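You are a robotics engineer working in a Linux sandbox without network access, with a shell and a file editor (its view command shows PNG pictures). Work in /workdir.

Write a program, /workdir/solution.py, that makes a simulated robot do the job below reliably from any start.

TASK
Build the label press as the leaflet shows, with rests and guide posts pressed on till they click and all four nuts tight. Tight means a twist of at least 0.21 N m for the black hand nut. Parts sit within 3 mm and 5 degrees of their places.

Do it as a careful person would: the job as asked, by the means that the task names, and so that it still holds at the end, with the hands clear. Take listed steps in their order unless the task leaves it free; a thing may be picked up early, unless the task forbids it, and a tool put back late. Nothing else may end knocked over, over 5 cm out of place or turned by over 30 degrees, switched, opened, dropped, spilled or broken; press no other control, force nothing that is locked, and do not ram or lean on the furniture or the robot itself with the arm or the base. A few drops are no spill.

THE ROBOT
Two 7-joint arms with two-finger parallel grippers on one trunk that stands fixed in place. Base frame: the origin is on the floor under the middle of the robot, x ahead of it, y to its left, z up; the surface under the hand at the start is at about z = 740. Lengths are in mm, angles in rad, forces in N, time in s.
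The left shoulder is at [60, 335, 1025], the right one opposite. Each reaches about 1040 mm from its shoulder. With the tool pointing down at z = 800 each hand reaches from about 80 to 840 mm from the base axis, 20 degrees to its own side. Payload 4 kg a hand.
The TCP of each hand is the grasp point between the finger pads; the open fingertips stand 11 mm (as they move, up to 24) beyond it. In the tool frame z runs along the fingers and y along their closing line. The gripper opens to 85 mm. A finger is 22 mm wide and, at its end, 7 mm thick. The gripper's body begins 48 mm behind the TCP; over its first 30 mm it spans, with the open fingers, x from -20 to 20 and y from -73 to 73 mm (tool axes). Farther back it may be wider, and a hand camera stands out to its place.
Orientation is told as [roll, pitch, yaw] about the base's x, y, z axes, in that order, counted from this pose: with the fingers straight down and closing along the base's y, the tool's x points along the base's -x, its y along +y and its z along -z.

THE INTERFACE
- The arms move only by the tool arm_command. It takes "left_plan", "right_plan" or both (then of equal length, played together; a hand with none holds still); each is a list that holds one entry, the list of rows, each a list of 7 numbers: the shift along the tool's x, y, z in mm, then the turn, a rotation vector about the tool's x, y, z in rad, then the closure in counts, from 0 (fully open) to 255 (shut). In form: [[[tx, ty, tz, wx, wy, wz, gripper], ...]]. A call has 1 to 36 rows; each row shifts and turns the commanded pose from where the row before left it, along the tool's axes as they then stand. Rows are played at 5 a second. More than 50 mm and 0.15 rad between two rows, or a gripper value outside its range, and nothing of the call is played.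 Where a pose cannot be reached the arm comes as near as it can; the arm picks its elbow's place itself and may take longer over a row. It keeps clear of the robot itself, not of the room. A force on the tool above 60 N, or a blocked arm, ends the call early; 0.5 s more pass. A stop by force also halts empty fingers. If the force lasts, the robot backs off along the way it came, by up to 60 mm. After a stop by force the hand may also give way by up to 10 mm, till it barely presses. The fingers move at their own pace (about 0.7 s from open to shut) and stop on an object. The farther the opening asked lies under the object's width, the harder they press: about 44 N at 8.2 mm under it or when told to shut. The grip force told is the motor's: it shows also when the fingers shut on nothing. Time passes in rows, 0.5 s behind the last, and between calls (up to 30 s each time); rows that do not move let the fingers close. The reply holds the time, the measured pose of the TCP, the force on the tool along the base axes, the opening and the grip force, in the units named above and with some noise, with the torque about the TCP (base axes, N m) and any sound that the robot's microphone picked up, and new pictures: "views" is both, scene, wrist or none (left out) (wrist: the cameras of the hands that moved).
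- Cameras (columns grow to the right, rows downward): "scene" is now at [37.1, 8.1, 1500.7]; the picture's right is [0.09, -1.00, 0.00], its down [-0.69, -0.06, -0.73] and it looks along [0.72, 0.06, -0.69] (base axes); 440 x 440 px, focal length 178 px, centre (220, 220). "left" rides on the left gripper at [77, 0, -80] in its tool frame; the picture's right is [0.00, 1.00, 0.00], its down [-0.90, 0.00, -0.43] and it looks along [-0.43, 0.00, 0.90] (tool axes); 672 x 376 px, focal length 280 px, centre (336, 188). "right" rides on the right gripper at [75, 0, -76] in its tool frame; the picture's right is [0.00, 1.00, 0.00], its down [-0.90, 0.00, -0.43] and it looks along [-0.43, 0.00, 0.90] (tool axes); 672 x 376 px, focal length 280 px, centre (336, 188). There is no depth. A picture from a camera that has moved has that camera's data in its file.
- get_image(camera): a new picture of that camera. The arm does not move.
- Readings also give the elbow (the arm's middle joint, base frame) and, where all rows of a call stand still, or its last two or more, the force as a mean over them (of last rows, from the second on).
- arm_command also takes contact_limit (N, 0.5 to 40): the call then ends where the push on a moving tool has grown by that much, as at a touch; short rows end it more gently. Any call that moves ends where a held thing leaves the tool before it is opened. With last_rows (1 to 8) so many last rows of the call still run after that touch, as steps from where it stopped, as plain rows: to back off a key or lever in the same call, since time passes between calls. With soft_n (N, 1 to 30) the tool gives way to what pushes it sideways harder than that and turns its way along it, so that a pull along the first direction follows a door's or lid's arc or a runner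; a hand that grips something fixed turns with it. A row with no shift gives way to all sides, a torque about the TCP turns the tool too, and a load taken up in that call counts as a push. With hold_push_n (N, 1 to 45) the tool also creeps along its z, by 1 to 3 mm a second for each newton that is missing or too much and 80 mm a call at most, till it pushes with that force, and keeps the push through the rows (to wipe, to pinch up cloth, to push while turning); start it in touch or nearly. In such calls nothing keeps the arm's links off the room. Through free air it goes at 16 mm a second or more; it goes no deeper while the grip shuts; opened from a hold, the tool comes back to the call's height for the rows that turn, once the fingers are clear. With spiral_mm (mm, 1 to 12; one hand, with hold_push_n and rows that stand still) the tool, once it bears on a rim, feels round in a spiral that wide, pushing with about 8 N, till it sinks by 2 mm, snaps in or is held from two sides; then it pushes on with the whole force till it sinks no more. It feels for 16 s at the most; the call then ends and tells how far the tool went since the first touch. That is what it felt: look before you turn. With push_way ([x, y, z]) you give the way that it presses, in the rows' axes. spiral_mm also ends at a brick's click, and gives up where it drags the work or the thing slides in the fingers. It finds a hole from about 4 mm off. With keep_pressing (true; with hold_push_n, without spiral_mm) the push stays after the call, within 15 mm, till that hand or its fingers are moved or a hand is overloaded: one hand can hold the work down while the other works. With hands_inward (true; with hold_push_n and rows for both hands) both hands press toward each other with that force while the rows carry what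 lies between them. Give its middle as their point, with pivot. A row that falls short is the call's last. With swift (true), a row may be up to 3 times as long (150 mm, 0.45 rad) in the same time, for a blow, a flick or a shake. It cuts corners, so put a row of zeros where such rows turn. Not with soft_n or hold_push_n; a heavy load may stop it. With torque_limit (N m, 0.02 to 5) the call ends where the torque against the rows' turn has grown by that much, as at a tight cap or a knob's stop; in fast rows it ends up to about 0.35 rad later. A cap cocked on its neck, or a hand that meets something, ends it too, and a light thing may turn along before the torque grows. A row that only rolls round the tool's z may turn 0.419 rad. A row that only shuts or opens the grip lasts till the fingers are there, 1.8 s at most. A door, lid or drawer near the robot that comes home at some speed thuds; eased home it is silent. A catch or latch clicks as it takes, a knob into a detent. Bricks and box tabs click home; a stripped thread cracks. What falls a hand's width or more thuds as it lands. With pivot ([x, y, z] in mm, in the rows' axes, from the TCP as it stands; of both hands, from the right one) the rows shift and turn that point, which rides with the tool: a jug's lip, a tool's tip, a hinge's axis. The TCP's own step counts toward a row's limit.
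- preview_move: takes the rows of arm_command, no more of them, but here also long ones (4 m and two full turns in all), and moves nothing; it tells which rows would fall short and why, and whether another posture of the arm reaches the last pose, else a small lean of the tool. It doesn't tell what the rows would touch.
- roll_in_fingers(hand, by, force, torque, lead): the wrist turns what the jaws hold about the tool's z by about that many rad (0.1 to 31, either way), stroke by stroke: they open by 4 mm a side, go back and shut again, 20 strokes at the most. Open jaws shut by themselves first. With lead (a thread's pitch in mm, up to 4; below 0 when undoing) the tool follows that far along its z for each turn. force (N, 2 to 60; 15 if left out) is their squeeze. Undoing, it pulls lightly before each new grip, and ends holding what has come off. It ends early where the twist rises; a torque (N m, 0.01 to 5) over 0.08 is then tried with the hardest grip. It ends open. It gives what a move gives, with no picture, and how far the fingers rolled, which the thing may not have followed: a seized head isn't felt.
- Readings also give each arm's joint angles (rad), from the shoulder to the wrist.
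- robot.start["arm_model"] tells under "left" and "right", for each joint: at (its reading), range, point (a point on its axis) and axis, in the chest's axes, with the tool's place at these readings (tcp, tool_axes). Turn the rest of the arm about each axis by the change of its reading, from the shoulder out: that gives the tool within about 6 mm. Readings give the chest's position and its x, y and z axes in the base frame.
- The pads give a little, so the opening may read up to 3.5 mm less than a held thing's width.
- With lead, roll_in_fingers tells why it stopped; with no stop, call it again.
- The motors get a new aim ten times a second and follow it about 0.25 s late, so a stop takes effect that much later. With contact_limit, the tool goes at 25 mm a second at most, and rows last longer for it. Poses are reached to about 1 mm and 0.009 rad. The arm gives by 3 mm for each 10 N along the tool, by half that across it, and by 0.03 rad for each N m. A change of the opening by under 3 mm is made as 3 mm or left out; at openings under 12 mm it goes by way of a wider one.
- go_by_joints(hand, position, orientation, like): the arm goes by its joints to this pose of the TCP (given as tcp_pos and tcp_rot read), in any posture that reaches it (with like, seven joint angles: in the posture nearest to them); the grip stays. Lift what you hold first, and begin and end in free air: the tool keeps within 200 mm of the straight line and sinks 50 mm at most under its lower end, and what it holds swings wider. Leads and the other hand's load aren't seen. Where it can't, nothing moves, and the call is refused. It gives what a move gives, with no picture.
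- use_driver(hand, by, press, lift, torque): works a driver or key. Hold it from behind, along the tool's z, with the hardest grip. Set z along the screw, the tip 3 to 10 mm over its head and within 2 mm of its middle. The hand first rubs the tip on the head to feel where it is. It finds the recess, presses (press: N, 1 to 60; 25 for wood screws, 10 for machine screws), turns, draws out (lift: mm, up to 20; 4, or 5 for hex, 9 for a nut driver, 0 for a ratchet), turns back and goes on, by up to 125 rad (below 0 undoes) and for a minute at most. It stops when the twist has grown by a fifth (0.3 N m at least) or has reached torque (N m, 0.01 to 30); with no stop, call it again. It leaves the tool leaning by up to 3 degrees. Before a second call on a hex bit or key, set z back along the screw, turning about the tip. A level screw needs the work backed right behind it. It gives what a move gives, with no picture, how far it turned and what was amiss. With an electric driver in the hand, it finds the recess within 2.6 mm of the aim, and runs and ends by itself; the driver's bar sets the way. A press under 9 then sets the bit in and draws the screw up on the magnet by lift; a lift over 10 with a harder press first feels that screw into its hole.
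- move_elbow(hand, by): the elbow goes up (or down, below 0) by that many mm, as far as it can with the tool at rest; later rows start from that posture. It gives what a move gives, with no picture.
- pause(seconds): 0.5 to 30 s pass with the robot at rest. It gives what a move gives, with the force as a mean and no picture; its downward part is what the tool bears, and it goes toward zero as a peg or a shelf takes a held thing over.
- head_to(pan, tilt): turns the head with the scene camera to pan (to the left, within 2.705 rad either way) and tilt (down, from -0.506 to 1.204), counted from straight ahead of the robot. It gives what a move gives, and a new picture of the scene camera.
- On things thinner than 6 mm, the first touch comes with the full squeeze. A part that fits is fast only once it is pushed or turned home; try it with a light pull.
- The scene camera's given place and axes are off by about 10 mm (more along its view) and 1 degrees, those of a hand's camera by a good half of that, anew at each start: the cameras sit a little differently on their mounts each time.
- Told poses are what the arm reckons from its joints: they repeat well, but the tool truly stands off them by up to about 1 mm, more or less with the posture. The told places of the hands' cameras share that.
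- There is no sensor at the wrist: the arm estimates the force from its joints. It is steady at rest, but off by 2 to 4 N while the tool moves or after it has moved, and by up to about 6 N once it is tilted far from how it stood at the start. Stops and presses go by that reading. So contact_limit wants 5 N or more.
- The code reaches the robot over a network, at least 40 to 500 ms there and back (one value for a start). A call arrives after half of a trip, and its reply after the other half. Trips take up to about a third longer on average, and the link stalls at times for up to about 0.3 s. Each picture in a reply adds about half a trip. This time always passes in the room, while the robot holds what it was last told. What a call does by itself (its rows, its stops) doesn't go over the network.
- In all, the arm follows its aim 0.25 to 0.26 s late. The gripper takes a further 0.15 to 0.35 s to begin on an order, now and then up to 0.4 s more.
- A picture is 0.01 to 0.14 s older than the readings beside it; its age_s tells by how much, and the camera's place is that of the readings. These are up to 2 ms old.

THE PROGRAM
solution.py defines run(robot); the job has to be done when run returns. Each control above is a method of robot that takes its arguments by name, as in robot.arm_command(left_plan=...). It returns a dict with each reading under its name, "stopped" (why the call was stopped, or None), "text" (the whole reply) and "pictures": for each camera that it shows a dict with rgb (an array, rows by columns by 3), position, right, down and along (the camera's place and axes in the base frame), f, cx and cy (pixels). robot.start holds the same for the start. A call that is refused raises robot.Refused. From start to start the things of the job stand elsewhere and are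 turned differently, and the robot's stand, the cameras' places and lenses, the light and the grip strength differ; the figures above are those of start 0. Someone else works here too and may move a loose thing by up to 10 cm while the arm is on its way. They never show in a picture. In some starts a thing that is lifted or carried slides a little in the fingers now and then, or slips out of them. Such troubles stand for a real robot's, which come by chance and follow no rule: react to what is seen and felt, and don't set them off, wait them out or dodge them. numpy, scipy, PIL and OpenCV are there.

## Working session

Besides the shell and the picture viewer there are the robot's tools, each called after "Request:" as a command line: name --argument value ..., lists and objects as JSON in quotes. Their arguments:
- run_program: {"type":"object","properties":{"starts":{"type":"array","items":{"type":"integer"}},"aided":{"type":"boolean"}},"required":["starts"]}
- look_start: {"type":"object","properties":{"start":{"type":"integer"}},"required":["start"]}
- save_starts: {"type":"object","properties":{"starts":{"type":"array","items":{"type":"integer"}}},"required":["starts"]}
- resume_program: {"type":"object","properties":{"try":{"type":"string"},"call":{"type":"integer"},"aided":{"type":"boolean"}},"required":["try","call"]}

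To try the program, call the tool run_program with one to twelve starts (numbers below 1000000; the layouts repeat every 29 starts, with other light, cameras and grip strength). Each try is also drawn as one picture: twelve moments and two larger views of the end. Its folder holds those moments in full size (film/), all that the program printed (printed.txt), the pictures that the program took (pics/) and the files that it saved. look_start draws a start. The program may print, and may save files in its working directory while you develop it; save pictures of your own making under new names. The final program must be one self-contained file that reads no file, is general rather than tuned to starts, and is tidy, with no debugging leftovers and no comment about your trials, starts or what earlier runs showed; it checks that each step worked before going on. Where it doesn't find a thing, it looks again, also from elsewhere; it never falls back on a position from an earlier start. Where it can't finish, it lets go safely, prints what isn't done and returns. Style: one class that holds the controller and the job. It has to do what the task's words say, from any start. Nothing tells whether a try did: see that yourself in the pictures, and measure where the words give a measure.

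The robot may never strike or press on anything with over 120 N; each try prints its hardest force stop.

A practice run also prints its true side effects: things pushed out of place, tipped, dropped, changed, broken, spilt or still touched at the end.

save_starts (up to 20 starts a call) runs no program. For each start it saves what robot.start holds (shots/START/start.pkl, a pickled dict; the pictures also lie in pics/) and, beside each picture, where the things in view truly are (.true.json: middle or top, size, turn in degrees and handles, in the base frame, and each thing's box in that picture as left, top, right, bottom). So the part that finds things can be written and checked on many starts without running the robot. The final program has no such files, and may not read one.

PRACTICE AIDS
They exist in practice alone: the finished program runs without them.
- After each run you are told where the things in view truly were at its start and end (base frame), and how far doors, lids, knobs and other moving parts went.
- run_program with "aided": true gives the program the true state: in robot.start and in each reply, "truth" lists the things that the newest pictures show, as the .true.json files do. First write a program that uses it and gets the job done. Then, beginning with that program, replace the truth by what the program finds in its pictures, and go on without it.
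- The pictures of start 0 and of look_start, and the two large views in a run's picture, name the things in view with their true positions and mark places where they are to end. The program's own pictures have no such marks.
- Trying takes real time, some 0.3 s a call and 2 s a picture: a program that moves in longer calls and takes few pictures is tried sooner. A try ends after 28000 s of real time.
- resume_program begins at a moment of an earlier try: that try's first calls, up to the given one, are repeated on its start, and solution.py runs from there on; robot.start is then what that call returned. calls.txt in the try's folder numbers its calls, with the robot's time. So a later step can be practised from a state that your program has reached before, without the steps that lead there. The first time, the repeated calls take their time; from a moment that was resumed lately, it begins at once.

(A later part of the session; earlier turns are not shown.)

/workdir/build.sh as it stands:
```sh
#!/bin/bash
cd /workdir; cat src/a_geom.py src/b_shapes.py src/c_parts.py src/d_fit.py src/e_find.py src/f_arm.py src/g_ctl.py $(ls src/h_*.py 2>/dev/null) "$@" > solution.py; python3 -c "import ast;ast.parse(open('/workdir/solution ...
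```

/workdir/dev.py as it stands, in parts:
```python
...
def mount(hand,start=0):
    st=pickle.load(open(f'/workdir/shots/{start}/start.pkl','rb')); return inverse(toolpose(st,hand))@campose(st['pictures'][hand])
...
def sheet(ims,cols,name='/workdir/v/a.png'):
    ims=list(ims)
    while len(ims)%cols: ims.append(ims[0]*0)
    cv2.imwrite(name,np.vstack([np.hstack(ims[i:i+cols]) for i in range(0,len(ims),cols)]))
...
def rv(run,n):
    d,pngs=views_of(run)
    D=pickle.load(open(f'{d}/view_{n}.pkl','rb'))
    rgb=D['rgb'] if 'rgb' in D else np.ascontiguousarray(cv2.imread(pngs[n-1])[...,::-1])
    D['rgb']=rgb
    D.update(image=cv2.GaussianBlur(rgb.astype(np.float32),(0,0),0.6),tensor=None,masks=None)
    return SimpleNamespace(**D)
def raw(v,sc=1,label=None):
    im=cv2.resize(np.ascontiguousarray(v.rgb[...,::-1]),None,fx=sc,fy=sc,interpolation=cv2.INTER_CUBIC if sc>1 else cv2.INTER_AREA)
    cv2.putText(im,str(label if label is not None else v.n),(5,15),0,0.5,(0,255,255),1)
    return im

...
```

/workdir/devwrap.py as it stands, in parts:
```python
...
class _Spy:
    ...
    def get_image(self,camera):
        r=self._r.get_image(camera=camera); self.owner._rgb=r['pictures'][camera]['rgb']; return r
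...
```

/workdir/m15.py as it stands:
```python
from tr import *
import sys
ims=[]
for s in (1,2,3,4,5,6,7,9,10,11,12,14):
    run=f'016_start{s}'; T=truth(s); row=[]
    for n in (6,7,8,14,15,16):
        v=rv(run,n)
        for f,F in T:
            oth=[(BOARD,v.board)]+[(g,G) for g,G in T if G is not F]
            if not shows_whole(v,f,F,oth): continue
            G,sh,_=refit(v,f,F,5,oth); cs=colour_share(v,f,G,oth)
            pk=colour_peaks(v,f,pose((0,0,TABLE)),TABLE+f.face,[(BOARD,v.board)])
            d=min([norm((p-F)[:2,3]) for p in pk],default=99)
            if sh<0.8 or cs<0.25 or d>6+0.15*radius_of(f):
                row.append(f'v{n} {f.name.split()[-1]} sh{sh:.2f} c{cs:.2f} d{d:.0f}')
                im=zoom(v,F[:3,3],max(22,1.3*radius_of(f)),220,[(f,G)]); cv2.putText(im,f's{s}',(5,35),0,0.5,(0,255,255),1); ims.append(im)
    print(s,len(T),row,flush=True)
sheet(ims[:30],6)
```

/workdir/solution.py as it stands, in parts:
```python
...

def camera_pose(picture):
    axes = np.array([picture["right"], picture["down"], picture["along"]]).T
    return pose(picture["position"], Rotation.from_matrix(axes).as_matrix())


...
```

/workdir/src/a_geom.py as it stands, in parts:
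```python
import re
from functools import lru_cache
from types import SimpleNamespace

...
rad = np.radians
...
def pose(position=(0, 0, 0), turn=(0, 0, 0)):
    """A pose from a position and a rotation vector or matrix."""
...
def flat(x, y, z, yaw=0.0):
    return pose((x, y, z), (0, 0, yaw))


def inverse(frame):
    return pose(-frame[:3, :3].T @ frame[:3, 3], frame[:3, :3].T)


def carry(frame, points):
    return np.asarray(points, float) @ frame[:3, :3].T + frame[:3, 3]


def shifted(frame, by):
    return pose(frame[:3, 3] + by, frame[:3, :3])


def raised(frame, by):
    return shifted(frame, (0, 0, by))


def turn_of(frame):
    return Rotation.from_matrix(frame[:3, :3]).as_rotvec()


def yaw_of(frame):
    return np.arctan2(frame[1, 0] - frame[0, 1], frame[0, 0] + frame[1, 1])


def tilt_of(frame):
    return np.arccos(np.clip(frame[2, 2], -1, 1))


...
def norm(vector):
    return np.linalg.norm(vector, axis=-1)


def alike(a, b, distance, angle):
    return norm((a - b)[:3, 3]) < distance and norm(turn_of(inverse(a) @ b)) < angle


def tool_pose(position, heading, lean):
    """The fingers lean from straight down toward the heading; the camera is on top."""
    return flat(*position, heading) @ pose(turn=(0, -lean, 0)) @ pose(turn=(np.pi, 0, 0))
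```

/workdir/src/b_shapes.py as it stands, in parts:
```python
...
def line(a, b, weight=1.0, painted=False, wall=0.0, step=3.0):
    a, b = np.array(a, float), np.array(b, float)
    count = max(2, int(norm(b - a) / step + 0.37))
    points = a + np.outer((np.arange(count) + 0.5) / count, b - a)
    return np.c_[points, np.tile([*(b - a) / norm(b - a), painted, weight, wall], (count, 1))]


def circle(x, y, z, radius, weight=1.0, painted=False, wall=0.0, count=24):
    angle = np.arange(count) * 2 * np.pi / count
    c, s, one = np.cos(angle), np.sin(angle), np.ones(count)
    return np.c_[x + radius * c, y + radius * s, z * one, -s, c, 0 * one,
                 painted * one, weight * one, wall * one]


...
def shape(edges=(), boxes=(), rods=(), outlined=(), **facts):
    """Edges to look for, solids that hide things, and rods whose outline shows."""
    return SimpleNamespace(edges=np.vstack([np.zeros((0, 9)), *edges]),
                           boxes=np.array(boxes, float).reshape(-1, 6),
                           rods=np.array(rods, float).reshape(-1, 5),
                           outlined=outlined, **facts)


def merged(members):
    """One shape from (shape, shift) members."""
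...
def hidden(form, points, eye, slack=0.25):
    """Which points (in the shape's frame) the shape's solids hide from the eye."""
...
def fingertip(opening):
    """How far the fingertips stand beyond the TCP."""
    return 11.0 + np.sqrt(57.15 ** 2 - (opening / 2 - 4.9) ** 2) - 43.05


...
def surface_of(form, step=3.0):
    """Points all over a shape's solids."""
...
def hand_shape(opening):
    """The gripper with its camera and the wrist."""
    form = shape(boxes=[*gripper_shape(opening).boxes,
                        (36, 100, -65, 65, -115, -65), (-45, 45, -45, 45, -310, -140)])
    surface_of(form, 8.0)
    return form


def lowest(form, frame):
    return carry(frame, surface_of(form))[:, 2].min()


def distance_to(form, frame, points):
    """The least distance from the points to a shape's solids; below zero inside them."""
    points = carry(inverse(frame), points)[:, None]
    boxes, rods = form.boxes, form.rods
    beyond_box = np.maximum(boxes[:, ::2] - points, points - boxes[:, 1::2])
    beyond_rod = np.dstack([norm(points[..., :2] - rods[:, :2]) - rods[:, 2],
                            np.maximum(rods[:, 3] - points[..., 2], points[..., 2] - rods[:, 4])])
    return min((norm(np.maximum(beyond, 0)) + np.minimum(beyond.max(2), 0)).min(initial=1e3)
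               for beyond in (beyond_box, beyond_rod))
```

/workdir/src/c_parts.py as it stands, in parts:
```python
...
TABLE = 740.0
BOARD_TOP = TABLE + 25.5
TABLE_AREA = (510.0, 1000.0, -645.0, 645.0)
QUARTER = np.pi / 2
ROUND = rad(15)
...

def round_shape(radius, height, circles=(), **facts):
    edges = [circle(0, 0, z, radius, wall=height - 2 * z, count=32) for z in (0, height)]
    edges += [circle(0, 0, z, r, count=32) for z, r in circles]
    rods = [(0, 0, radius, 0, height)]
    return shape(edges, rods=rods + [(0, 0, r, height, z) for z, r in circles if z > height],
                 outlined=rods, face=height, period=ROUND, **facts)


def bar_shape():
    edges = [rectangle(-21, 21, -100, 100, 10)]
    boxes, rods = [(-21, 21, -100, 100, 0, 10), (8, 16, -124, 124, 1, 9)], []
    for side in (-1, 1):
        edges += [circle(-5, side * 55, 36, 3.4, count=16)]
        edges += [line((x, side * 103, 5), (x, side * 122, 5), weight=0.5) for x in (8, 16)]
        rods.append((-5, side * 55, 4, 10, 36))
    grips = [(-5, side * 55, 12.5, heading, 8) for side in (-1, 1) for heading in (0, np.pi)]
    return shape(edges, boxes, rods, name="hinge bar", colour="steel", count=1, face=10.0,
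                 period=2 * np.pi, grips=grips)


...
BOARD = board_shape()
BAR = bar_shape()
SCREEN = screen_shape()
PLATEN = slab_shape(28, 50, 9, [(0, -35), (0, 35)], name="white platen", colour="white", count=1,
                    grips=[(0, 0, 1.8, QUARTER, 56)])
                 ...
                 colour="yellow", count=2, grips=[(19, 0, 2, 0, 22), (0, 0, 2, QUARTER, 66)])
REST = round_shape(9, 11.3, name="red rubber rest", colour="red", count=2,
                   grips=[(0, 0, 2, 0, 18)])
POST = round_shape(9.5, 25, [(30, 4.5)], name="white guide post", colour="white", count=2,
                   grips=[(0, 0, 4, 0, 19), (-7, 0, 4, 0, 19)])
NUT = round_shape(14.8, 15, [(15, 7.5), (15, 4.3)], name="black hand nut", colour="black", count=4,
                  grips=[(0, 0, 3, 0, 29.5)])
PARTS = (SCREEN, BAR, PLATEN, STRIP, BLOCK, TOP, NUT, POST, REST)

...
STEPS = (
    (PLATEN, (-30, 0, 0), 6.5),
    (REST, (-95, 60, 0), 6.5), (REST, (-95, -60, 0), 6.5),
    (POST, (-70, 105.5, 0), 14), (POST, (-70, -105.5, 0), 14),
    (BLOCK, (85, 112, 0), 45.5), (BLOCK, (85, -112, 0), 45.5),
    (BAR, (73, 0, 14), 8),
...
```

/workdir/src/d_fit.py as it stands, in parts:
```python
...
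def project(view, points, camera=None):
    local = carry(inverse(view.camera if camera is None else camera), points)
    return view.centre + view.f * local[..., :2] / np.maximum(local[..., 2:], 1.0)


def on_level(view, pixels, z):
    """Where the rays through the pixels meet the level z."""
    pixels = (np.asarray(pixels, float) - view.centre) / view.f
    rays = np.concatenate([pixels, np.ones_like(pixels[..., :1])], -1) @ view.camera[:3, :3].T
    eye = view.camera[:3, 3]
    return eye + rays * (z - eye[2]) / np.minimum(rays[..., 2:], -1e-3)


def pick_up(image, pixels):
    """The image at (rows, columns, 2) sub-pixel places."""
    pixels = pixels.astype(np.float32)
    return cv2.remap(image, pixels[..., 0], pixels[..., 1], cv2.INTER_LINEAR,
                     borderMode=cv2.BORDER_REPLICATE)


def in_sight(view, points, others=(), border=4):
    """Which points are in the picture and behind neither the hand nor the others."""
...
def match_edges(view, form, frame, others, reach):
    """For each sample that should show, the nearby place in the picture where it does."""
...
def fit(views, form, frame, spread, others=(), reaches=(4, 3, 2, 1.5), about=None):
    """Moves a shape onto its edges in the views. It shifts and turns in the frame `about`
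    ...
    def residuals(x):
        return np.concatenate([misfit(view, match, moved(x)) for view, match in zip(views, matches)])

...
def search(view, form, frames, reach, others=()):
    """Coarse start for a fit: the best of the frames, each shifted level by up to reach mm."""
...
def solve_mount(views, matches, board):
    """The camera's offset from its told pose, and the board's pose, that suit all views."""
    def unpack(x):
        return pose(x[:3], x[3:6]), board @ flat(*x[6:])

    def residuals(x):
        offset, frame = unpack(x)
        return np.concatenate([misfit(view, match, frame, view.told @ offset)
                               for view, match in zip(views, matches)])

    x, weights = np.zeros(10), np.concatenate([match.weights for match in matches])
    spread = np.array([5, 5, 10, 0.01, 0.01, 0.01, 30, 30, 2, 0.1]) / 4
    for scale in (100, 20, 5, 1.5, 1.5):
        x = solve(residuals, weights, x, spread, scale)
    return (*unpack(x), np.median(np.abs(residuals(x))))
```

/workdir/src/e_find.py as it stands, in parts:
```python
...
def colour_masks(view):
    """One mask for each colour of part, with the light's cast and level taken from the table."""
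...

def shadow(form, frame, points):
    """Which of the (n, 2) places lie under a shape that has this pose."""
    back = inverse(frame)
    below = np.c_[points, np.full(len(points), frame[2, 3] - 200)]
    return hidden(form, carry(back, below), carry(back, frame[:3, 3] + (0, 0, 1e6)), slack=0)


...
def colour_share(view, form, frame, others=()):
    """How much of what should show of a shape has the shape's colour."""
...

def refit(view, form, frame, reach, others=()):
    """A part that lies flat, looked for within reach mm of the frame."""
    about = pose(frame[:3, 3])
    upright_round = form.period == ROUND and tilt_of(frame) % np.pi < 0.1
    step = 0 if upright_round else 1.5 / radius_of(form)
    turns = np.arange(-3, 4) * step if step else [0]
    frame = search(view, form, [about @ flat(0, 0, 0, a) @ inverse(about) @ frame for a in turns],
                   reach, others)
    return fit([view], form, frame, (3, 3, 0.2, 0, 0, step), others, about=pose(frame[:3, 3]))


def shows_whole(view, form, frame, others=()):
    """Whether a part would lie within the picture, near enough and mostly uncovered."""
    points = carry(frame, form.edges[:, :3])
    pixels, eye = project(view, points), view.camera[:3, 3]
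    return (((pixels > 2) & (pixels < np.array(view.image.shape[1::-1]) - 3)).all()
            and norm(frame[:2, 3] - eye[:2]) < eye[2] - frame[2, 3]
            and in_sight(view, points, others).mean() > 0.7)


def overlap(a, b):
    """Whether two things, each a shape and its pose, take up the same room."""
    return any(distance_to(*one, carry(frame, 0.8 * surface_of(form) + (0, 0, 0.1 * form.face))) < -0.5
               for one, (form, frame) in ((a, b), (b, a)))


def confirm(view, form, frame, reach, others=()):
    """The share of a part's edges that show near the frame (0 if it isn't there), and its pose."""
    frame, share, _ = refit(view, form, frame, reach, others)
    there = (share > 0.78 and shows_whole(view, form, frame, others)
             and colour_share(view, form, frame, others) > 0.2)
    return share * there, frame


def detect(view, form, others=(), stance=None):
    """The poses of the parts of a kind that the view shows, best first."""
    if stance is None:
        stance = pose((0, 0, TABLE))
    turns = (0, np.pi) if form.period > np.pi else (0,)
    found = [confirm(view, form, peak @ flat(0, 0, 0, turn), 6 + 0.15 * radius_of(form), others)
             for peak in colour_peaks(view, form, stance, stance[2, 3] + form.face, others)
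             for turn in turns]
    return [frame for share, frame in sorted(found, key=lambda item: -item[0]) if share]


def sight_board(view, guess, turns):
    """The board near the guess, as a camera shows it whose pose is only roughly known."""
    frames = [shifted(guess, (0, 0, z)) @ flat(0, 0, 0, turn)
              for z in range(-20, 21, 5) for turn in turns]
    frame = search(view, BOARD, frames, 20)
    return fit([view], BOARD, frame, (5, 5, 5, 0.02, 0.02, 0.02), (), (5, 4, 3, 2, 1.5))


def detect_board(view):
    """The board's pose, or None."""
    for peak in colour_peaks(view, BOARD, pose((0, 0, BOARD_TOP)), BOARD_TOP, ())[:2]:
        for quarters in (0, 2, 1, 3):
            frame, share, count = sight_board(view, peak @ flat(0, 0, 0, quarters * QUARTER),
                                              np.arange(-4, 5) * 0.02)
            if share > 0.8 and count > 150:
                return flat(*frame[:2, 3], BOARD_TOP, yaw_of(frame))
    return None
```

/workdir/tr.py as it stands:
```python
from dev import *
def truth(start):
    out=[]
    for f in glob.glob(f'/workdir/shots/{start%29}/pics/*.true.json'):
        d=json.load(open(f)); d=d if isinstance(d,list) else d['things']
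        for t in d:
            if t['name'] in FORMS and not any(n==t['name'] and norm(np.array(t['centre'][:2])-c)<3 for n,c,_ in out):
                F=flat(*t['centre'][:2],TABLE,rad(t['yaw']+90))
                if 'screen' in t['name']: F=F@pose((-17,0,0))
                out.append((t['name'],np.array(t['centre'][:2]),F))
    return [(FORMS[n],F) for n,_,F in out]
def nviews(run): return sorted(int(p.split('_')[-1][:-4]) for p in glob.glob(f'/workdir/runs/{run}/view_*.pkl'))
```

```bash
cd /workdir && python3 - <<'EOF'
import re
def sub(path, old, new):
    s=open(path).read()
    assert s.count(old)==1,(path,old,s.count(old))
    open(path,'w').write(s.replace(old,new))

sub('src/a_geom.py','from functools import lru_cache','from functools import lru_cache, partial')
sub('src/a_geom.py','''def tool_pose(''','''def about_point(frame, point, turn):
    """A pose turned about a point of its own by a rotation vector in its own axes."""
    return frame @ pose(point, turn) @ pose(-np.asarray(point))


def tool_pose(''')

# ---- parts
sub('src/c_parts.py','''def round_shape(radius, height, circles=(), **facts):
    edges = [circle(0, 0, z, radius, wall=height - 2 * z, count=32) for z in (0, height)]
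    edges += [circle(0, 0, z, r, count=32) for z, r in circles]
    rods = [(0, 0, radius, 0, height)]
    return shape(edges, rods=rods + [(0, 0, r, height, z) for z, r in circles if z > height],
                 outlined=rods, face=height, period=ROUND, **facts)
''','''def round_shape(body, stubs=(), rings=(), **facts):
    """The body and the stubs on its ends are (radius, z0, z1); rings are (z, radius, weight)."""
    radius, z0, z1 = body
    edges = [circle(0, 0, z0, radius, weight=0.6, wall=z1 - z0, count=32),
             circle(0, 0, z1, radius, wall=z0 - z1, count=32)]
    edges += [circle(0, 0, z, r, weight=weight, count=32) for z, r, weight in rings]
    return shape(edges, rods=[(0, 0, *rod) for rod in (body, *stubs)], outlined=[(0, 0, *body)],
                 face=z1, period=ROUND, **facts)
''')
sub('src/c_parts.py','''        edges += [line((x, side * 103, 5), (x, side * 122, 5), weight=0.5) for x in (8, 16)]
''','''        edges += [line((x, side * 103, 5), (x, side * 122, 5), weight=0.25) for x in (8, 16)]
''')
sub('src/c_parts.py','''REST = round_shape(9, 11.3, name="red rubber rest", colour="red", count=2,
                   grips=[(0, 0, 2, 0, 18)])
POST = round_shape(9.5, 25, [(30, 4.5)], name="white guide post", colour="white", count=2,
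                   grips=[(0, 0, 4, 0, 19), (-7, 0, 4, 0, 19)])
NUT = round_shape(14.8, 15, [(15, 7.5), (15, 4.3)], name="black hand nut", colour="black", count=4,
                  grips=[(0, 0, 3, 0, 29.5)])
''','''REST = round_shape((9, 0, 11.6), (), [(0, 4.2, 1)], name="red rubber rest", colour="red", count=2,
                   grips=[(0, 0, 2, 0, 18)])
POST = round_shape((9.5, 0, 25), [(4.5, 25, 30)], [(30, 4.5, 0.4), (0, 5.2, 1)],
                   name="white guide post", colour="white", count=2,
                   grips=[(0, 0, 4, 0, 19), (-7, 0, 4, 0, 19)])
NUT = round_shape((14.8, 3, 15.5), [(7.5, 0, 3)],
                  [(15.5, 7.5, 1), (15.5, 4.3, 1), (0, 7.5, 1), (0, 4.3, 1)],
                  name="black hand nut", colour="black", count=4, grips=[(0, 0, 3, 0, 29.5)])
''')
sub('src/c_parts.py','TABLE_AREA = (510.0, 1000.0, -645.0, 645.0)','TABLE_AREA = (500.0, 1000.0, -645.0, 645.0)')

sub('src/b_shapes.py','''def distance_to(''','''def middle_of(form):
    points = surface_of(getattr(form, "coloured", form))
    return (points.min(0) + points.max(0)) / 2


def radius_of(form):
    return norm(form.edges[:, :2]).max()


def distance_to(''')

s=open('src/e_find.py').read()
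a=s.index('def shadow('); b=s.index('def refit(')
s=s[:a]+'''def colour_share(view, form, frame, others=(), colour=None):
    """How much of what should show of a shape has this colour, or else its own."""
    points = surface_of(getattr(form, "coloured", form))
    points = points[~hidden(form, points, carry(inverse(frame), view.camera[:3, 3]))]
    points = carry(frame, points)
    points = points[in_sight(view, points, others)]
    if not len(points):
        return 0.0
    return pick_up(colour_masks(view)[colour or form.colour], project(view, points)[None]).mean()


def lookalikes(view, form, things):
    return [thing for thing in things if colour_share(view, *thing, colour=form.colour) > 0.25]


def colour_peaks(view, form, level, others):
    """Poses on a level at which a shape's footprint covers its colour, best first."""
    size = radius_of(form)
    cell = max(1.5, size / 30)
    x0, x1, y0, y1 = TABLE_AREA
    grid = np.stack(np.meshgrid(np.arange(x0 - 50, x1, cell), np.arange(y0, y1, cell), [level],
                                indexing="ij"), -1)[:, :, 0]
    pixels = project(view, grid)
    inside = ((pixels > 0) & (pixels < view.image.shape[1::-1])).all(2)
    if not inside.any():
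        return []
    window = np.ix_(inside.any(1), inside.any(0))
    grid, pixels, inside = grid[window], pixels[window], inside[window]
    colour = pick_up(colour_masks(view)[form.colour], pixels) * (inside & (grid[..., 0] > x0))
    coloured = colour > 0
    colour[coloured] *= in_sight(view, grid[coloured], others)
    ticks = np.arange(-int(size / cell) - 3, int(size / cell) + 4) * cell
    below = np.stack(np.meshgrid(ticks, ticks, [-100], indexing="ij"), -1).reshape(-1, 3)
    yaws = np.arange(0, min(form.period, np.pi) - 0.01, ROUND if size < 40 else rad(6))
    scores = []
    for yaw in yaws:
        core = hidden(getattr(form, "coloured", form), carry(flat(0, 0, 0, -yaw), below),
                      np.array([0, 0, 1e6]), slack=0).astype(np.float32).reshape(len(ticks), -1)
        rim = cv2.dilate(core, np.ones((7, 7))) - core
        scores.append(cv2.filter2D(colour, -1, core / core.sum() - 0.6 * rim / rim.sum(),
                                   borderType=cv2.BORDER_CONSTANT))
    score, best = np.max(scores, 0), np.argmax(scores, 0)
    peaks = []
    while len(peaks) < form.count + 3 and score.max() > 0.25:
        at = np.unravel_index(score.argmax(), score.shape)
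        peaks.append(flat(*grid[at], yaws[best[at]]))
        score[norm(grid - grid[at]) < max(12, 0.3 * size)] = 0
    return peaks


'''+s[b:]
a=s.index('def refit('); b=s.index('def shows_whole(')
s=s[:a]+'''def refit(view, form, frame, reach, others=()):
    """A part at rest, looked for within reach mm of the frame; gives what fit gives."""
    about = pose(frame[:3, 3])
    step = 0 if form.period == ROUND and abs(frame[2, 2]) > 0.99 else 1.5 / radius_of(form)
    turns = np.arange(-3, 4) * step if step else [0]
    frames = [about @ flat(0, 0, 0, turn) @ inverse(about) @ frame for turn in turns]
    frame = search(view, form, frames, reach, others)
    return fit([view], form, frame, (3, 3, 0.2, 0, 0, step), others, about=pose(frame[:3, 3]))


'''+s[b:]
a=s.index('def overlap('); b=s.index('def sight_board(')
s=s[:a]+'''def overlap(a, b):
    """Whether two things, each a shape and its pose, take up the same room."""
    return any(distance_to(*one, carry(frame, 0.8 * surface_of(form) + 0.2 * middle_of(form))) < -0.5
               for one, (form, frame) in ((a, b), (b, a)))


def confirm(view, form, frame, reach, others=(), least=0.75):
    """The share of a part's edges that show near the frame (0 if it isn't there), and its pose."""
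    frame, share, _ = refit(view, form, frame, reach, others)
    there = (share > least and shows_whole(view, form, frame, others)
             and colour_share(view, form, frame, others) > 0.2)
    return share * there, frame


def detect(view, form, others=()):
    """The poses of the parts of a kind that the view shows upright on the table, best first."""
    found = [confirm(view, form, peak @ flat(0, 0, -form.face, turn), 6 + 0.15 * radius_of(form),
                     others)
             for peak in colour_peaks(view, form, TABLE + form.face, others)
             for turn in ((0, np.pi) if form.period > np.pi else (0,))]
    return [frame for share, frame in sorted(found, key=lambda item: -item[0]) if share]


def stray_colour(view, form, things):
    """The mask of a shape's colour, less the hand and the known things of that colour."""
    mask = colour_masks(view)[form.colour].copy()
    rows, columns = np.nonzero(mask)
    points = on_level(view, np.c_[columns, rows], TABLE)
    mask[rows, columns] = (in_sight(view, points, lookalikes(view, form, things))
                           & (points[:, 0] > TABLE_AREA[0] - 20))
    return cv2.GaussianBlur(mask, (0, 0), 1.5)


def colour_poses(views, form, near, things):
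    """Poses of any tilt near a place in which a shape has its colour in all views, best first.
    A swarm of random poses is shaken less and less, while the worse ones are dropped."""
    masks = [stray_colour(view, form, things) for view in views]
    chance, count = np.random.default_rng(0), 20000
    body = chance.choice(surface_of(getattr(form, "coloured", form)) - middle_of(form), 80)

    def worth(places, turns):
        points = body @ turns.transpose(0, 2, 1) + places[:, None]
        colour = sum(pick_up(mask, project(view, points)) for view, mask in zip(views, masks))
        return (colour / len(views) - 0.2 * np.maximum(TABLE - points[..., 2], 0)).mean(1)

    def shaken(turns, by):
        return Rotation.from_rotvec(chance.normal(0, by, (len(turns), 3))).as_matrix() @ turns

    places = chance.uniform((-70, -70, 0), (70, 70, 80), (count, 3)) + (*near[:2], TABLE)
    turns = shaken(np.tile(np.eye(3), (count, 1, 1)), chance.choice((0.1, 3), (count, 1)))
    turns = shaken(turns, (0, 0, 10))
    scores = worth(places, turns)
    for step, keep in zip(np.geomspace(10, 0.7, 50), np.geomspace(2000, 30, 50)):
        best = np.argsort(-scores)[:int(keep)]
        places, turns, scores = places[best], turns[best], scores[best]
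        new_places = places + chance.normal(0, step, places.shape)
        new_turns = shaken(turns, step / radius_of(form))
        new_scores = worth(new_places, new_turns)
        gain = new_scores > scores
        places[gain], turns[gain], scores[gain] = new_places[gain], new_turns[gain], new_scores[gain]
    return [pose(places[i], turns[i]) @ pose(-middle_of(form))
            for i in np.argsort(-scores) if scores[i] > 0.25]


def levelled(form, frame):
    """The nearest pose in which a part lies flat on one of its faces."""
    up = frame[2, :3]
    on_its_side = form.period == ROUND and abs(up[2]) < 0.7
    face = up * ((1, 1, 0) if on_its_side else np.abs(up) == np.abs(up).max())
    axis = np.cross(face / norm(face), up)
    return about_point(frame, middle_of(form), axis / np.sinc(np.arcsin(norm(axis)) / np.pi))


def detect_fallen(views, form, near, things):
    """The pose of a part that lies in any way near a place, or None."""
    middle, found = middle_of(form), []
    spread = (5, 5, 5, *[4 / radius_of(form)] * 3)
    for rough in colour_poses(views, form, near, things)[:12]:
        for start in (rough, levelled(form, rough)):
            for turn in ((0, 0, 0), (np.pi, 0, 0), (0, np.pi, 0), (0, 0, np.pi))[
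                    :4 if form.period > np.pi else 2]:
                frame = about_point(start, middle, turn)
                frame, share, count = fit(views, form, frame, spread, things, (6, 4, 3, 2, 1.5),
                                          pose(carry(frame, middle)))
                if share > 0.6:
                    found.append(((share - 0.5) * count * (1 + 0.02 * frame[2, 2]), frame))
    if not found:
        return None
    frame = max(found, key=lambda item: item[0])[1]
    if alike(frame, levelled(form, frame), 1e3, 1.5 / radius_of(form)):
        frame = levelled(form, frame)
    gap = lowest(form, frame) - TABLE
    return raised(frame, -gap) if gap < 3 else frame


def table_edge(view):
    """The x at which the table begins."""
    x, y = view.camera[0, 3] + np.arange(-150, 0), view.camera[1, 3] + np.arange(-250, 251, 5)
    grid = np.stack(np.meshgrid(x, y, [TABLE], indexing="ij"), -1)[:, :, 0]
    share = pick_up(colour_masks(view)["table"], project(view, grid)).mean(1)
    return x[np.argmax(share[4:] - share[:-4]) + 2]


'''+s[b:]
s=s.replace("colour_peaks(view, BOARD, pose((0, 0, BOARD_TOP)), BOARD_TOP, ())","colour_peaks(view, BOARD, BOARD_TOP, ())")
open('src/e_find.py','w').write(s)
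EOF
cat > m19.py <<'EOF'
from tr import *
for s in (1,2,3,4,5,6,7,9,10,11,12,14):
    run=f'016_start{s}'
    print(s,[round(table_edge(rv(run,n)),1) for n in (6,7,14,15)])
EOF
python3 m19.py
sed -i 's/colour_peaks(v,f,pose((0,0,TABLE)),TABLE+f.face,/colour_peaks(v,f,TABLE+f.face,/' m15.py; time python3 m15.py
```

```text
1 [np.float64(513.8), np.float64(513.3), np.float64(513.3), np.float64(513.1)]
2 [np.float64(512.5), np.float64(513.2), np.float64(511.8), np.float64(512.3)]
3 [np.float64(512.1), np.float64(515.0), np.float64(513.2), np.float64(512.9)]
4 [np.float64(509.7), np.float64(511.0), np.float64(513.0), np.float64(512.8)]
5 [np.float64(512.8), np.float64(513.0), np.float64(513.5), np.float64(513.3)]
6 [np.float64(512.9), np.float64(512.4), np.float64(514.3), np.float64(514.2)]
7 [np.float64(512.2), np.float64(511.8), np.float64(512.2), np.float64(512.4)]
9 [np.float64(513.0), np.float64(511.6), np.float64(513.9), np.float64(515.9)]
10 [np.float64(511.6), np.float64(512.0), np.float64(513.6), np.float64(513.1)]
11 [np.float64(516.1), np.float64(519.1), np.float64(514.2), np.float64(517.7)]
12 [np.float64(513.5), np.float64(518.0), np.float64(513.9), np.float64(516.9)]
14 [np.float64(513.4), np.float64(513.2), np.float64(512.7), np.float64(511.8)]
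1 15 ['v6 nut sh0.92 c0.43 d10']
2 15 []
3 14 ['v6 nut sh0.92 c0.40 d441']
4 15 ['v6 nut sh0.92 c0.43 d478', 'v6 nut sh0.92 c0.45 d523']
5 15 ['v6 nut sh0.92 c0.39 d455', 'v14 nut sh0.92 c0.38 d9', 'v15 block sh0.98 c0.70 d66']
6 15 ['v6 nut sh0.94 c0.41 d97', 'v6 nut sh0.92 c0.43 d56', 'v15 block sh0.97 c0.73 d101']
7 15 ['v7 post sh0.78 c0.47 d0', 'v15 post sh0.80 c0.68 d2']
9 15 ['v6 nut sh0.93 c0.43 d95', 'v7 rest sh0.73 c0.32 d1', 'v15 block sh0.95 c0.74 d51']
10 15 ['v6 nut sh0.93 c0.39 d11']
11 15 []
12 15 ['v6 nut sh0.94 c0.45 d81']
14 15 ['v6 nut sh0.93 c0.44 d44']
real	0m48.360s
user	0m46.114s
sys	0m1.179s
```

```bash
cd /workdir && cat > m19.py <<'EOF'
from tr import *
ims=[]
for s,n in ((11,7),(12,7),(3,6),(5,15)):
    v=rv(f'016_start{s}',n)
    ims.append(raw(v,1,f's{s} v{n}'))
    m=colour_masks(v)
    ims.append((np.dstack([m['blue']+m['black'],m['table']*0.5+m['black'],m['black']])*255).clip(0,255).astype(np.uint8))
sheet(ims,2)
EOF
python3 m19.py
```

```text
(no output)
```

View /workdir/v/a.png

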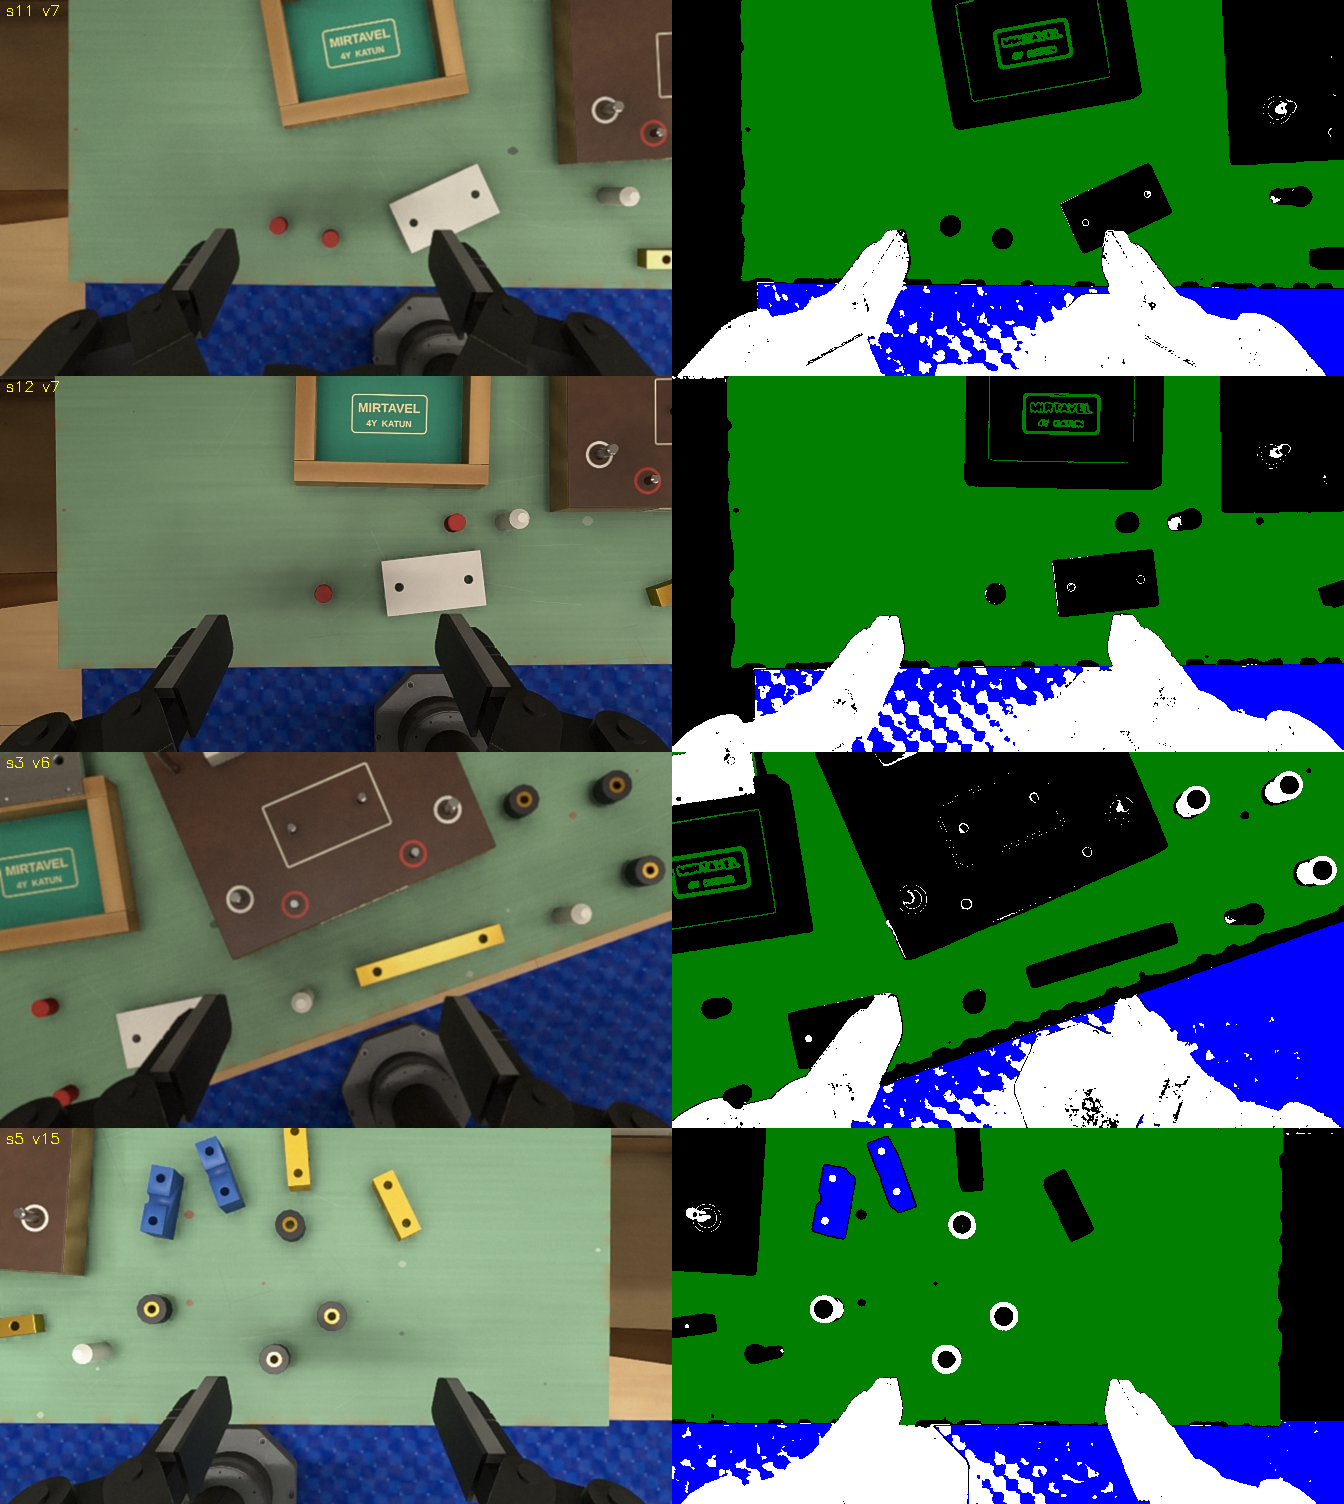

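```bash
cd /workdir && python3 - <<'EOF'
def sub(path, old, new):
    s=open(path).read()
    assert s.count(old)==1,(path,old,s.count(old))
    open(path,'w').write(s.replace(old,new))
sub('src/c_parts.py','TABLE_AREA = (500.0,','TABLE_AREA = (512.0,')
sub('src/e_find.py','return x[np.argmax(share[4:] - share[:-4]) + 2]','return x[np.nonzero(share < 0.15 * share.max())[0].max(initial=0)]')
sub('src/e_find.py','''                           & (points[:, 0] > TABLE_AREA[0] - 20))
    return cv2.GaussianBlur(mask, (0, 0), 1.5)''','''                           & (points[:, 0] > TABLE_AREA[0]))
    return cv2.GaussianBlur(cv2.morphologyEx(mask, cv2.MORPH_CLOSE, np.ones((15, 15))), (0, 0), 1.5)''')
EOF
cat > m19.py <<'EOF'
from tr import *
for s in (1,2,3,4,5,6,7,9,10,11,12,14):
    run=f'016_start{s}'
    print(s,np.array([table_edge(rv(run,n)) for n in (6,7,14,15)]))
EOF
python3 m19.py; python3 m15.py
```

```text
1 [511.75 512.28 511.33 511.09]
2 [510.5  511.19 509.78 510.3 ]
3 [510.14 509.97 511.18 510.93]
4 [508.65 510.02 510.96 511.8 ]
5 [510.75 511.04 511.54 511.31]
6 [509.86 510.42 512.34 511.2 ]
7 [510.17 509.85 511.15 510.4 ]
9 [510.99 510.61 511.86 510.87]
10 [509.6  510.01 511.63 511.11]
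11 [514.07 514.13 512.23 511.74]
12 [512.45 511.96 511.87 509.94]
14 [511.44 511.24 510.69 509.76]
1 15 ['v6 nut sh0.92 c0.43 d10']
2 15 []
3 14 ['v6 nut sh0.92 c0.40 d441']
4 15 ['v6 nut sh0.92 c0.43 d478', 'v6 nut sh0.92 c0.45 d523']
5 15 ['v6 nut sh0.92 c0.39 d455', 'v14 nut sh0.92 c0.38 d9']
6 15 ['v6 nut sh0.94 c0.41 d97', 'v6 nut sh0.92 c0.43 d56']
7 15 ['v7 post sh0.78 c0.47 d0', 'v15 post sh0.80 c0.68 d2']
9 15 ['v6 nut sh0.93 c0.43 d95', 'v7 rest sh0.73 c0.32 d1']
10 15 ['v6 nut sh0.93 c0.39 d11']
11 15 []
12 15 ['v6 nut sh0.94 c0.45 d81']
14 15 ['v6 nut sh0.93 c0.44 d44']
```

```bash
cd /workdir && cat > src/f_arm.py <<'EOF'
# ---------------------------------------------------------------- reach and ways

SIDE = {"left": 1, "right": -1}
WRIST = 309.5                        # from the TCP back to the wrist's centre
REACH = 718.0                        # from the shoulder to the wrist's centre
LEAN = rad(25)                       # at this lean the hand's camera looks straight down
LEANS = (LEAN, rad(35), rad(12))
HOVER = 75.0
CLEARANCE = 14.0


def heading_of(tool):
    return np.arctan2(tool[0, 1], -tool[1, 1])


def from_shoulder(hand, point):
    return point - np.array([60, 335 * SIDE[hand], 1025])


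def bearing(hand, point):
    x, y, _ = from_shoulder(hand, point)
    return np.arctan2(y, x)


def stretch(hand, tool):
    """How far the wrist stands from the shoulder; infinite beyond the last joint's range."""
    wrist = carry(tool, (0, 0, -WRIST))
    twisted = abs(heading_of(tool) - bearing(hand, wrist)) > rad(150)
    return np.inf if twisted else norm(from_shoulder(hand, wrist))


def within_reach(hand, tool, reach=REACH):
    """The tool pose, drawn level toward the shoulder as far as is needed."""
    arm = from_shoulder(hand, carry(tool, (0, 0, -WRIST)))
    share = np.sqrt(reach ** 2 - arm[2] ** 2) / norm(arm[:2])
    return shifted(tool, arm * (1, 1, 0) * min(0, share - 1))


def between(start, goal, share):
    """A tool pose on the way from start to goal; the heading never passes the back."""
    a, b = heading_of(start), heading_of(goal)
    first, last = flat(0, 0, 0, -a) @ start, flat(0, 0, 0, -b) @ goal
    turned = first @ pose(turn=share * turn_of(inverse(first) @ last))
    turned = flat(0, 0, 0, a + share * (b - a)) @ turned
    return pose((start + share * (goal - start))[:3, 3], turned[:3, :3])


def way(start, goal, step):
    """Tool poses, one for each row, at most step mm apart; quick ways begin and end slowly."""
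    turn = sum(norm(turn_of(inverse(between(start, goal, s)) @ between(start, goal, s + 0.25)))
               for s in (0, 0.25, 0.5, 0.75))
    count = int(np.ceil(max(norm((goal - start)[:3, 3]) / step, turn / 0.13) - 1e-3))
    sizes = np.ones(count) if step < 10 or count == 0 else np.array([0.4, *np.ones(count), 0.3])
    return [between(start, goal, share) for share in np.cumsum(sizes) / max(sizes.sum(), 1)]


def points_of(things):
    return np.vstack([carry(frame, surface_of(form)) for form, frame in things])


def skimming(tools, load, things):
    """The tool poses, each at the height where the load's points pass clear over the things."""
    def cells(points):
        return tuple(np.clip((points[:, :2] + (0, 800)) // 4, 0, 399).astype(int).T)

    points, ground = points_of(things), np.full((400, 400), TABLE)
    np.maximum.at(ground, cells(points), points[:, 2])
    ground = cv2.dilate(ground, np.ones((9, 9)))
    heights = np.array([tool[2, 3] + CLEARANCE + (ground[cells(moved)] - moved[:, 2]).max()
                        for tool in tools for moved in [carry(tool, load)]])
    rows_apart = np.abs(np.subtract.outer(*[np.arange(len(tools))] * 2))
    heights = (heights - 24 * np.maximum(rows_apart - 1, 0)).max(1)
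    return [raised(tool, height - tool[2, 3]) for tool, height in zip(tools, heights)]


# ---------------------------------------------------------------- grips

def closure_for(opening):
    return float(np.interp(opening, (0, 18.4, 35.2, 52.4, 68.3, 85), (255, 200, 150, 100, 50, 0)))


def grip_pose(grip, lean):
    """The tool's pose in a part's frame."""
    x, y, z, heading, width = grip
    tool = tool_pose((0, 0, 0), heading, lean)
    behind = np.interp(lean, (0, rad(20)), (11, 4))
    corner = carry(flat(x, y, z, heading), (-behind, 0, 0))
    return shifted(tool, corner - carry(tool, (-11, 0, fingertip(width))))


def level_grips(form, frame, lean, new_lean):
    """Grips with a level closing line across a part that lies in any way, as (tool, width).
    The fingers stay over the part's underside, also when they have swung to the new lean."""
    points, middle = carry(frame, surface_of(form)), carry(frame, middle_of(form))
    axes = frame[:3, :3].T
    if form.period == ROUND and abs(axes[2, 2]) > 0.99:
        headings = np.arange(-4, 5) * rad(30)
    else:
        axes = [axes[2], np.cross(axes[2], (0, 0, 1))] if form.period == ROUND else axes
        headings = [np.arctan2(sign * x, -sign * y) for x, y, z in axes for sign in (-1, 1)
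                    if abs(z) < np.hypot(x, y)]
    for heading in headings:
        tool = tool_pose(middle, heading, lean)
        width = np.ptp(points @ tool[:3, 1])
        if width < 70:
            tool = tool @ pose((0, 0, 5 - fingertip(width)))
            for each in (new_lean, lean):
                up = tool[:3, :3] @ tool_pose(middle, heading, each)[2, :3]
                corners = carry(tool, [(x, 0, fingertip(width)) for x in (-11, 11)])
                tool = shifted(tool, up * max(0, (points @ up).min() + 2 - (corners @ up).min()))
            yield tool, width


def awkwardness(hand, tool, opening, obstacles):
    """The cost of a tool pose: infinite out of reach or too close to the obstacle points."""
    far = max(stretch(hand, tool), stretch(hand, raised(tool, 40)))
    if far > REACH or lowest(hand_shape(round(opening)), tool) < TABLE + 0.5:
        return np.inf
    within = 55 + opening / 2 if abs(tilt_of(tool) - rad(160)) < rad(20.5) and tool[2, 0] > -0.1 else 320
    near = obstacles[np.square(obstacles - tool[:3, 3]).sum(1) < within ** 2]
    room = distance_to(hand_shape(round(opening)), tool, near)
    return (np.inf if room < 1 else 3 * max(0, 8 - room) + 0.2 * max(0, far - 690)
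            + 4 * abs(heading_of(tool) - bearing(hand, tool[:3, 3])))


def best_turn(hand, form, frame, tool_in_part, opening, obstacles):
    """Of the turns that leave a part the same, the best for this hand: (cost, turn)."""
    turns = [flat(0, 0, 0, turn) for turn in np.arange(0, 2 * np.pi - 0.01, form.period)]
    costs = [awkwardness(hand, frame @ turn @ tool_in_part, opening, obstacles) for turn in turns]
    return min(costs), turns[np.argmin(costs)]


def camera_pose(picture):
    axes = np.array([picture["right"], picture["down"], picture["along"]]).T
    return pose(picture["position"], Rotation.from_matrix(axes).as_matrix())


EOF
cat > src/g_ctl.py <<'EOF'
# ---------------------------------------------------------------- the controller and the job

FINGERS_DOWN = np.diag([-1.0, 1.0, -1.0])


class PressBuilder:
    """Drives the two arms and builds the press. A loose part has a frame, a fitted one a place
    on the board, a missing one neither. What does not work out raises RuntimeError."""

    def __init__(self, robot):
        self.robot = robot
        self.reading = robot.start
        self.aim = {hand: self.tool(hand) for hand in SIDE}
        self.closure = {hand: 0.0 for hand in SIDE}
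        self.mount = {hand: inverse(self.tool(hand)) @ camera_pose(robot.start["pictures"][hand])
                      for hand in SIDE}
        self.offset = {hand: np.eye(4) for hand in SIDE}
        self.board = self.board_home = None
        self.edge = np.inf
        self.parts = [SimpleNamespace(form=form, frame=None, place=None, last=None, fallen=False)
                      for form in PARTS for _ in range(form.count)]
        self.held = None
        self.clicked = False

    # ------------------------------------------------------------ moving

    def tool(self, hand):
        turn = Rotation.from_euler("xyz", self.reading[hand + "_tcp_rot"]).as_matrix()
        return pose(self.reading[hand + "_tcp_pos"], turn @ FINGERS_DOWN)

    def opening(self, hand):
        return self.reading[hand + "_opening"]

    def call(self, control, **arguments):
        """Works a control; gives why it stopped early, or an empty text."""
        self.reading = getattr(self.robot, control)(**arguments)
        self.clicked |= bool(re.search(r"heard:.*(snap|click)", self.reading["text"]))
        return self.reading["stopped"] or ""

    def play(self, ways, **options):
        """Takes each hand through its tool poses, one a row; gives why it stopped early."""
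        stopped = ""
        for first in range(0, max(len(poses) for poses in ways.values()), 36):
            plans = {}
            for hand, poses in ways.items():
                poses = [self.aim[hand], *poses[first:first + 36]]
                steps = [inverse(a) @ b for a, b in zip(poses, poses[1:])]
                plans[hand + "_plan"] = [[[*step[:3, 3].tolist(), *turn_of(step).tolist(),
                                           self.closure[hand]] for step in steps]]
            stopped = self.call("arm_command", **plans, **options)
            for hand, poses in ways.items():
                self.aim[hand] = poses[first:first + 36][-1]
                if stopped or not alike(self.tool(hand), self.aim[hand], 15, 0.1):
                    self.aim[hand] = self.tool(hand)
            if self.held and ("left the tool" in stopped or not self.grips(self.held)):
                plan, self.held = self.held, None
                self.lose(plan.part, self.tool(plan.hand) @ plan.held)
                raise RuntimeError(f"the {plan.part.form.name} slipped out of the fingers")
            if stopped:
                break
        return stopped

    def move(self, hand, *goals, step=42.0, **options):
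        poses = [self.aim[hand]]
        for goal in goals:
            poses += way(poses[-1], goal, step)
        poses = [within_reach(hand, tool) for tool in poses[1:] + poses[-1:]]
        return self.play({hand: poses}, **options)

    def touch(self, hand, goal, limit, step=1.5):
        """Goes toward the goal till it meets that force; gives the height that is left."""
        self.aim[hand] = self.tool(hand)
        self.move(hand, goal, step=step, contact_limit=limit)
        return self.tool(hand)[2, 3] - goal[2, 3]

    def travel(self, hand, goal):
        """Goes up clear of everything, across, and down to the goal."""
        ends = [raised(end, max(0, 870 - end[2, 3])) for end in (self.aim[hand], goal)]
        if self.move(hand, *ends, goal):
            raise RuntimeError(f"the {hand} arm met something on its way")

    def set_jaws(self, hand, opening):
        self.closure[hand] = closure_for(opening)
        self.play({hand: [self.aim[hand]]})

    def home(self, hand):
        return tool_pose((560, 400 * SIDE[hand], 950), 0, LEAN)

    def park(self, *hands):
        for hand in hands:
            if not alike(self.aim[hand], self.home(hand), 30, 0.2):
                self.travel(hand, self.home(hand))

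    def go_over(self, hand, goal):
        """Brings an empty hand to the goal, open, with the other one out of the way."""
        self.park(*(other for other in SIDE if other != hand))
        self.closure[hand] = 0.0
        self.travel(hand, goal)

    def settle(self, hand):
        """Takes the arm to its usual posture, with the camera riding on top of the hand."""
        goal = self.home(hand)
        angles = Rotation.from_matrix(goal[:3, :3] @ FINGERS_DOWN).as_euler("xyz")
        self.call("go_by_joints", hand=hand, position=goal[:3, 3].tolist(),
                  orientation=angles.tolist(), like=[0, 0.4, 0, 1.8, 0, 0.5, 0])
        self.aim[hand] = self.tool(hand)

EOF
cat > src/h_1_look.py <<'EOF'
    # ------------------------------------------------------------ looking

    def look(self, hand):
        picture = self.robot.get_image(camera=hand)["pictures"][hand]
        told = camera_pose(picture)
        return SimpleNamespace(
            image=cv2.GaussianBlur(picture["rgb"].astype(np.float32), (0, 0), 0.6),
            f=picture["f"], centre=np.array([picture["cx"], picture["cy"]]) - 0.5, grain=4.0,
            told=told, camera=told @ self.offset[hand], tool=self.tool(hand),
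            opening=self.opening(hand), tensor=None, masks=None)

    def look_at(self, hand, target, distance, heading=0.0, lean=LEAN):
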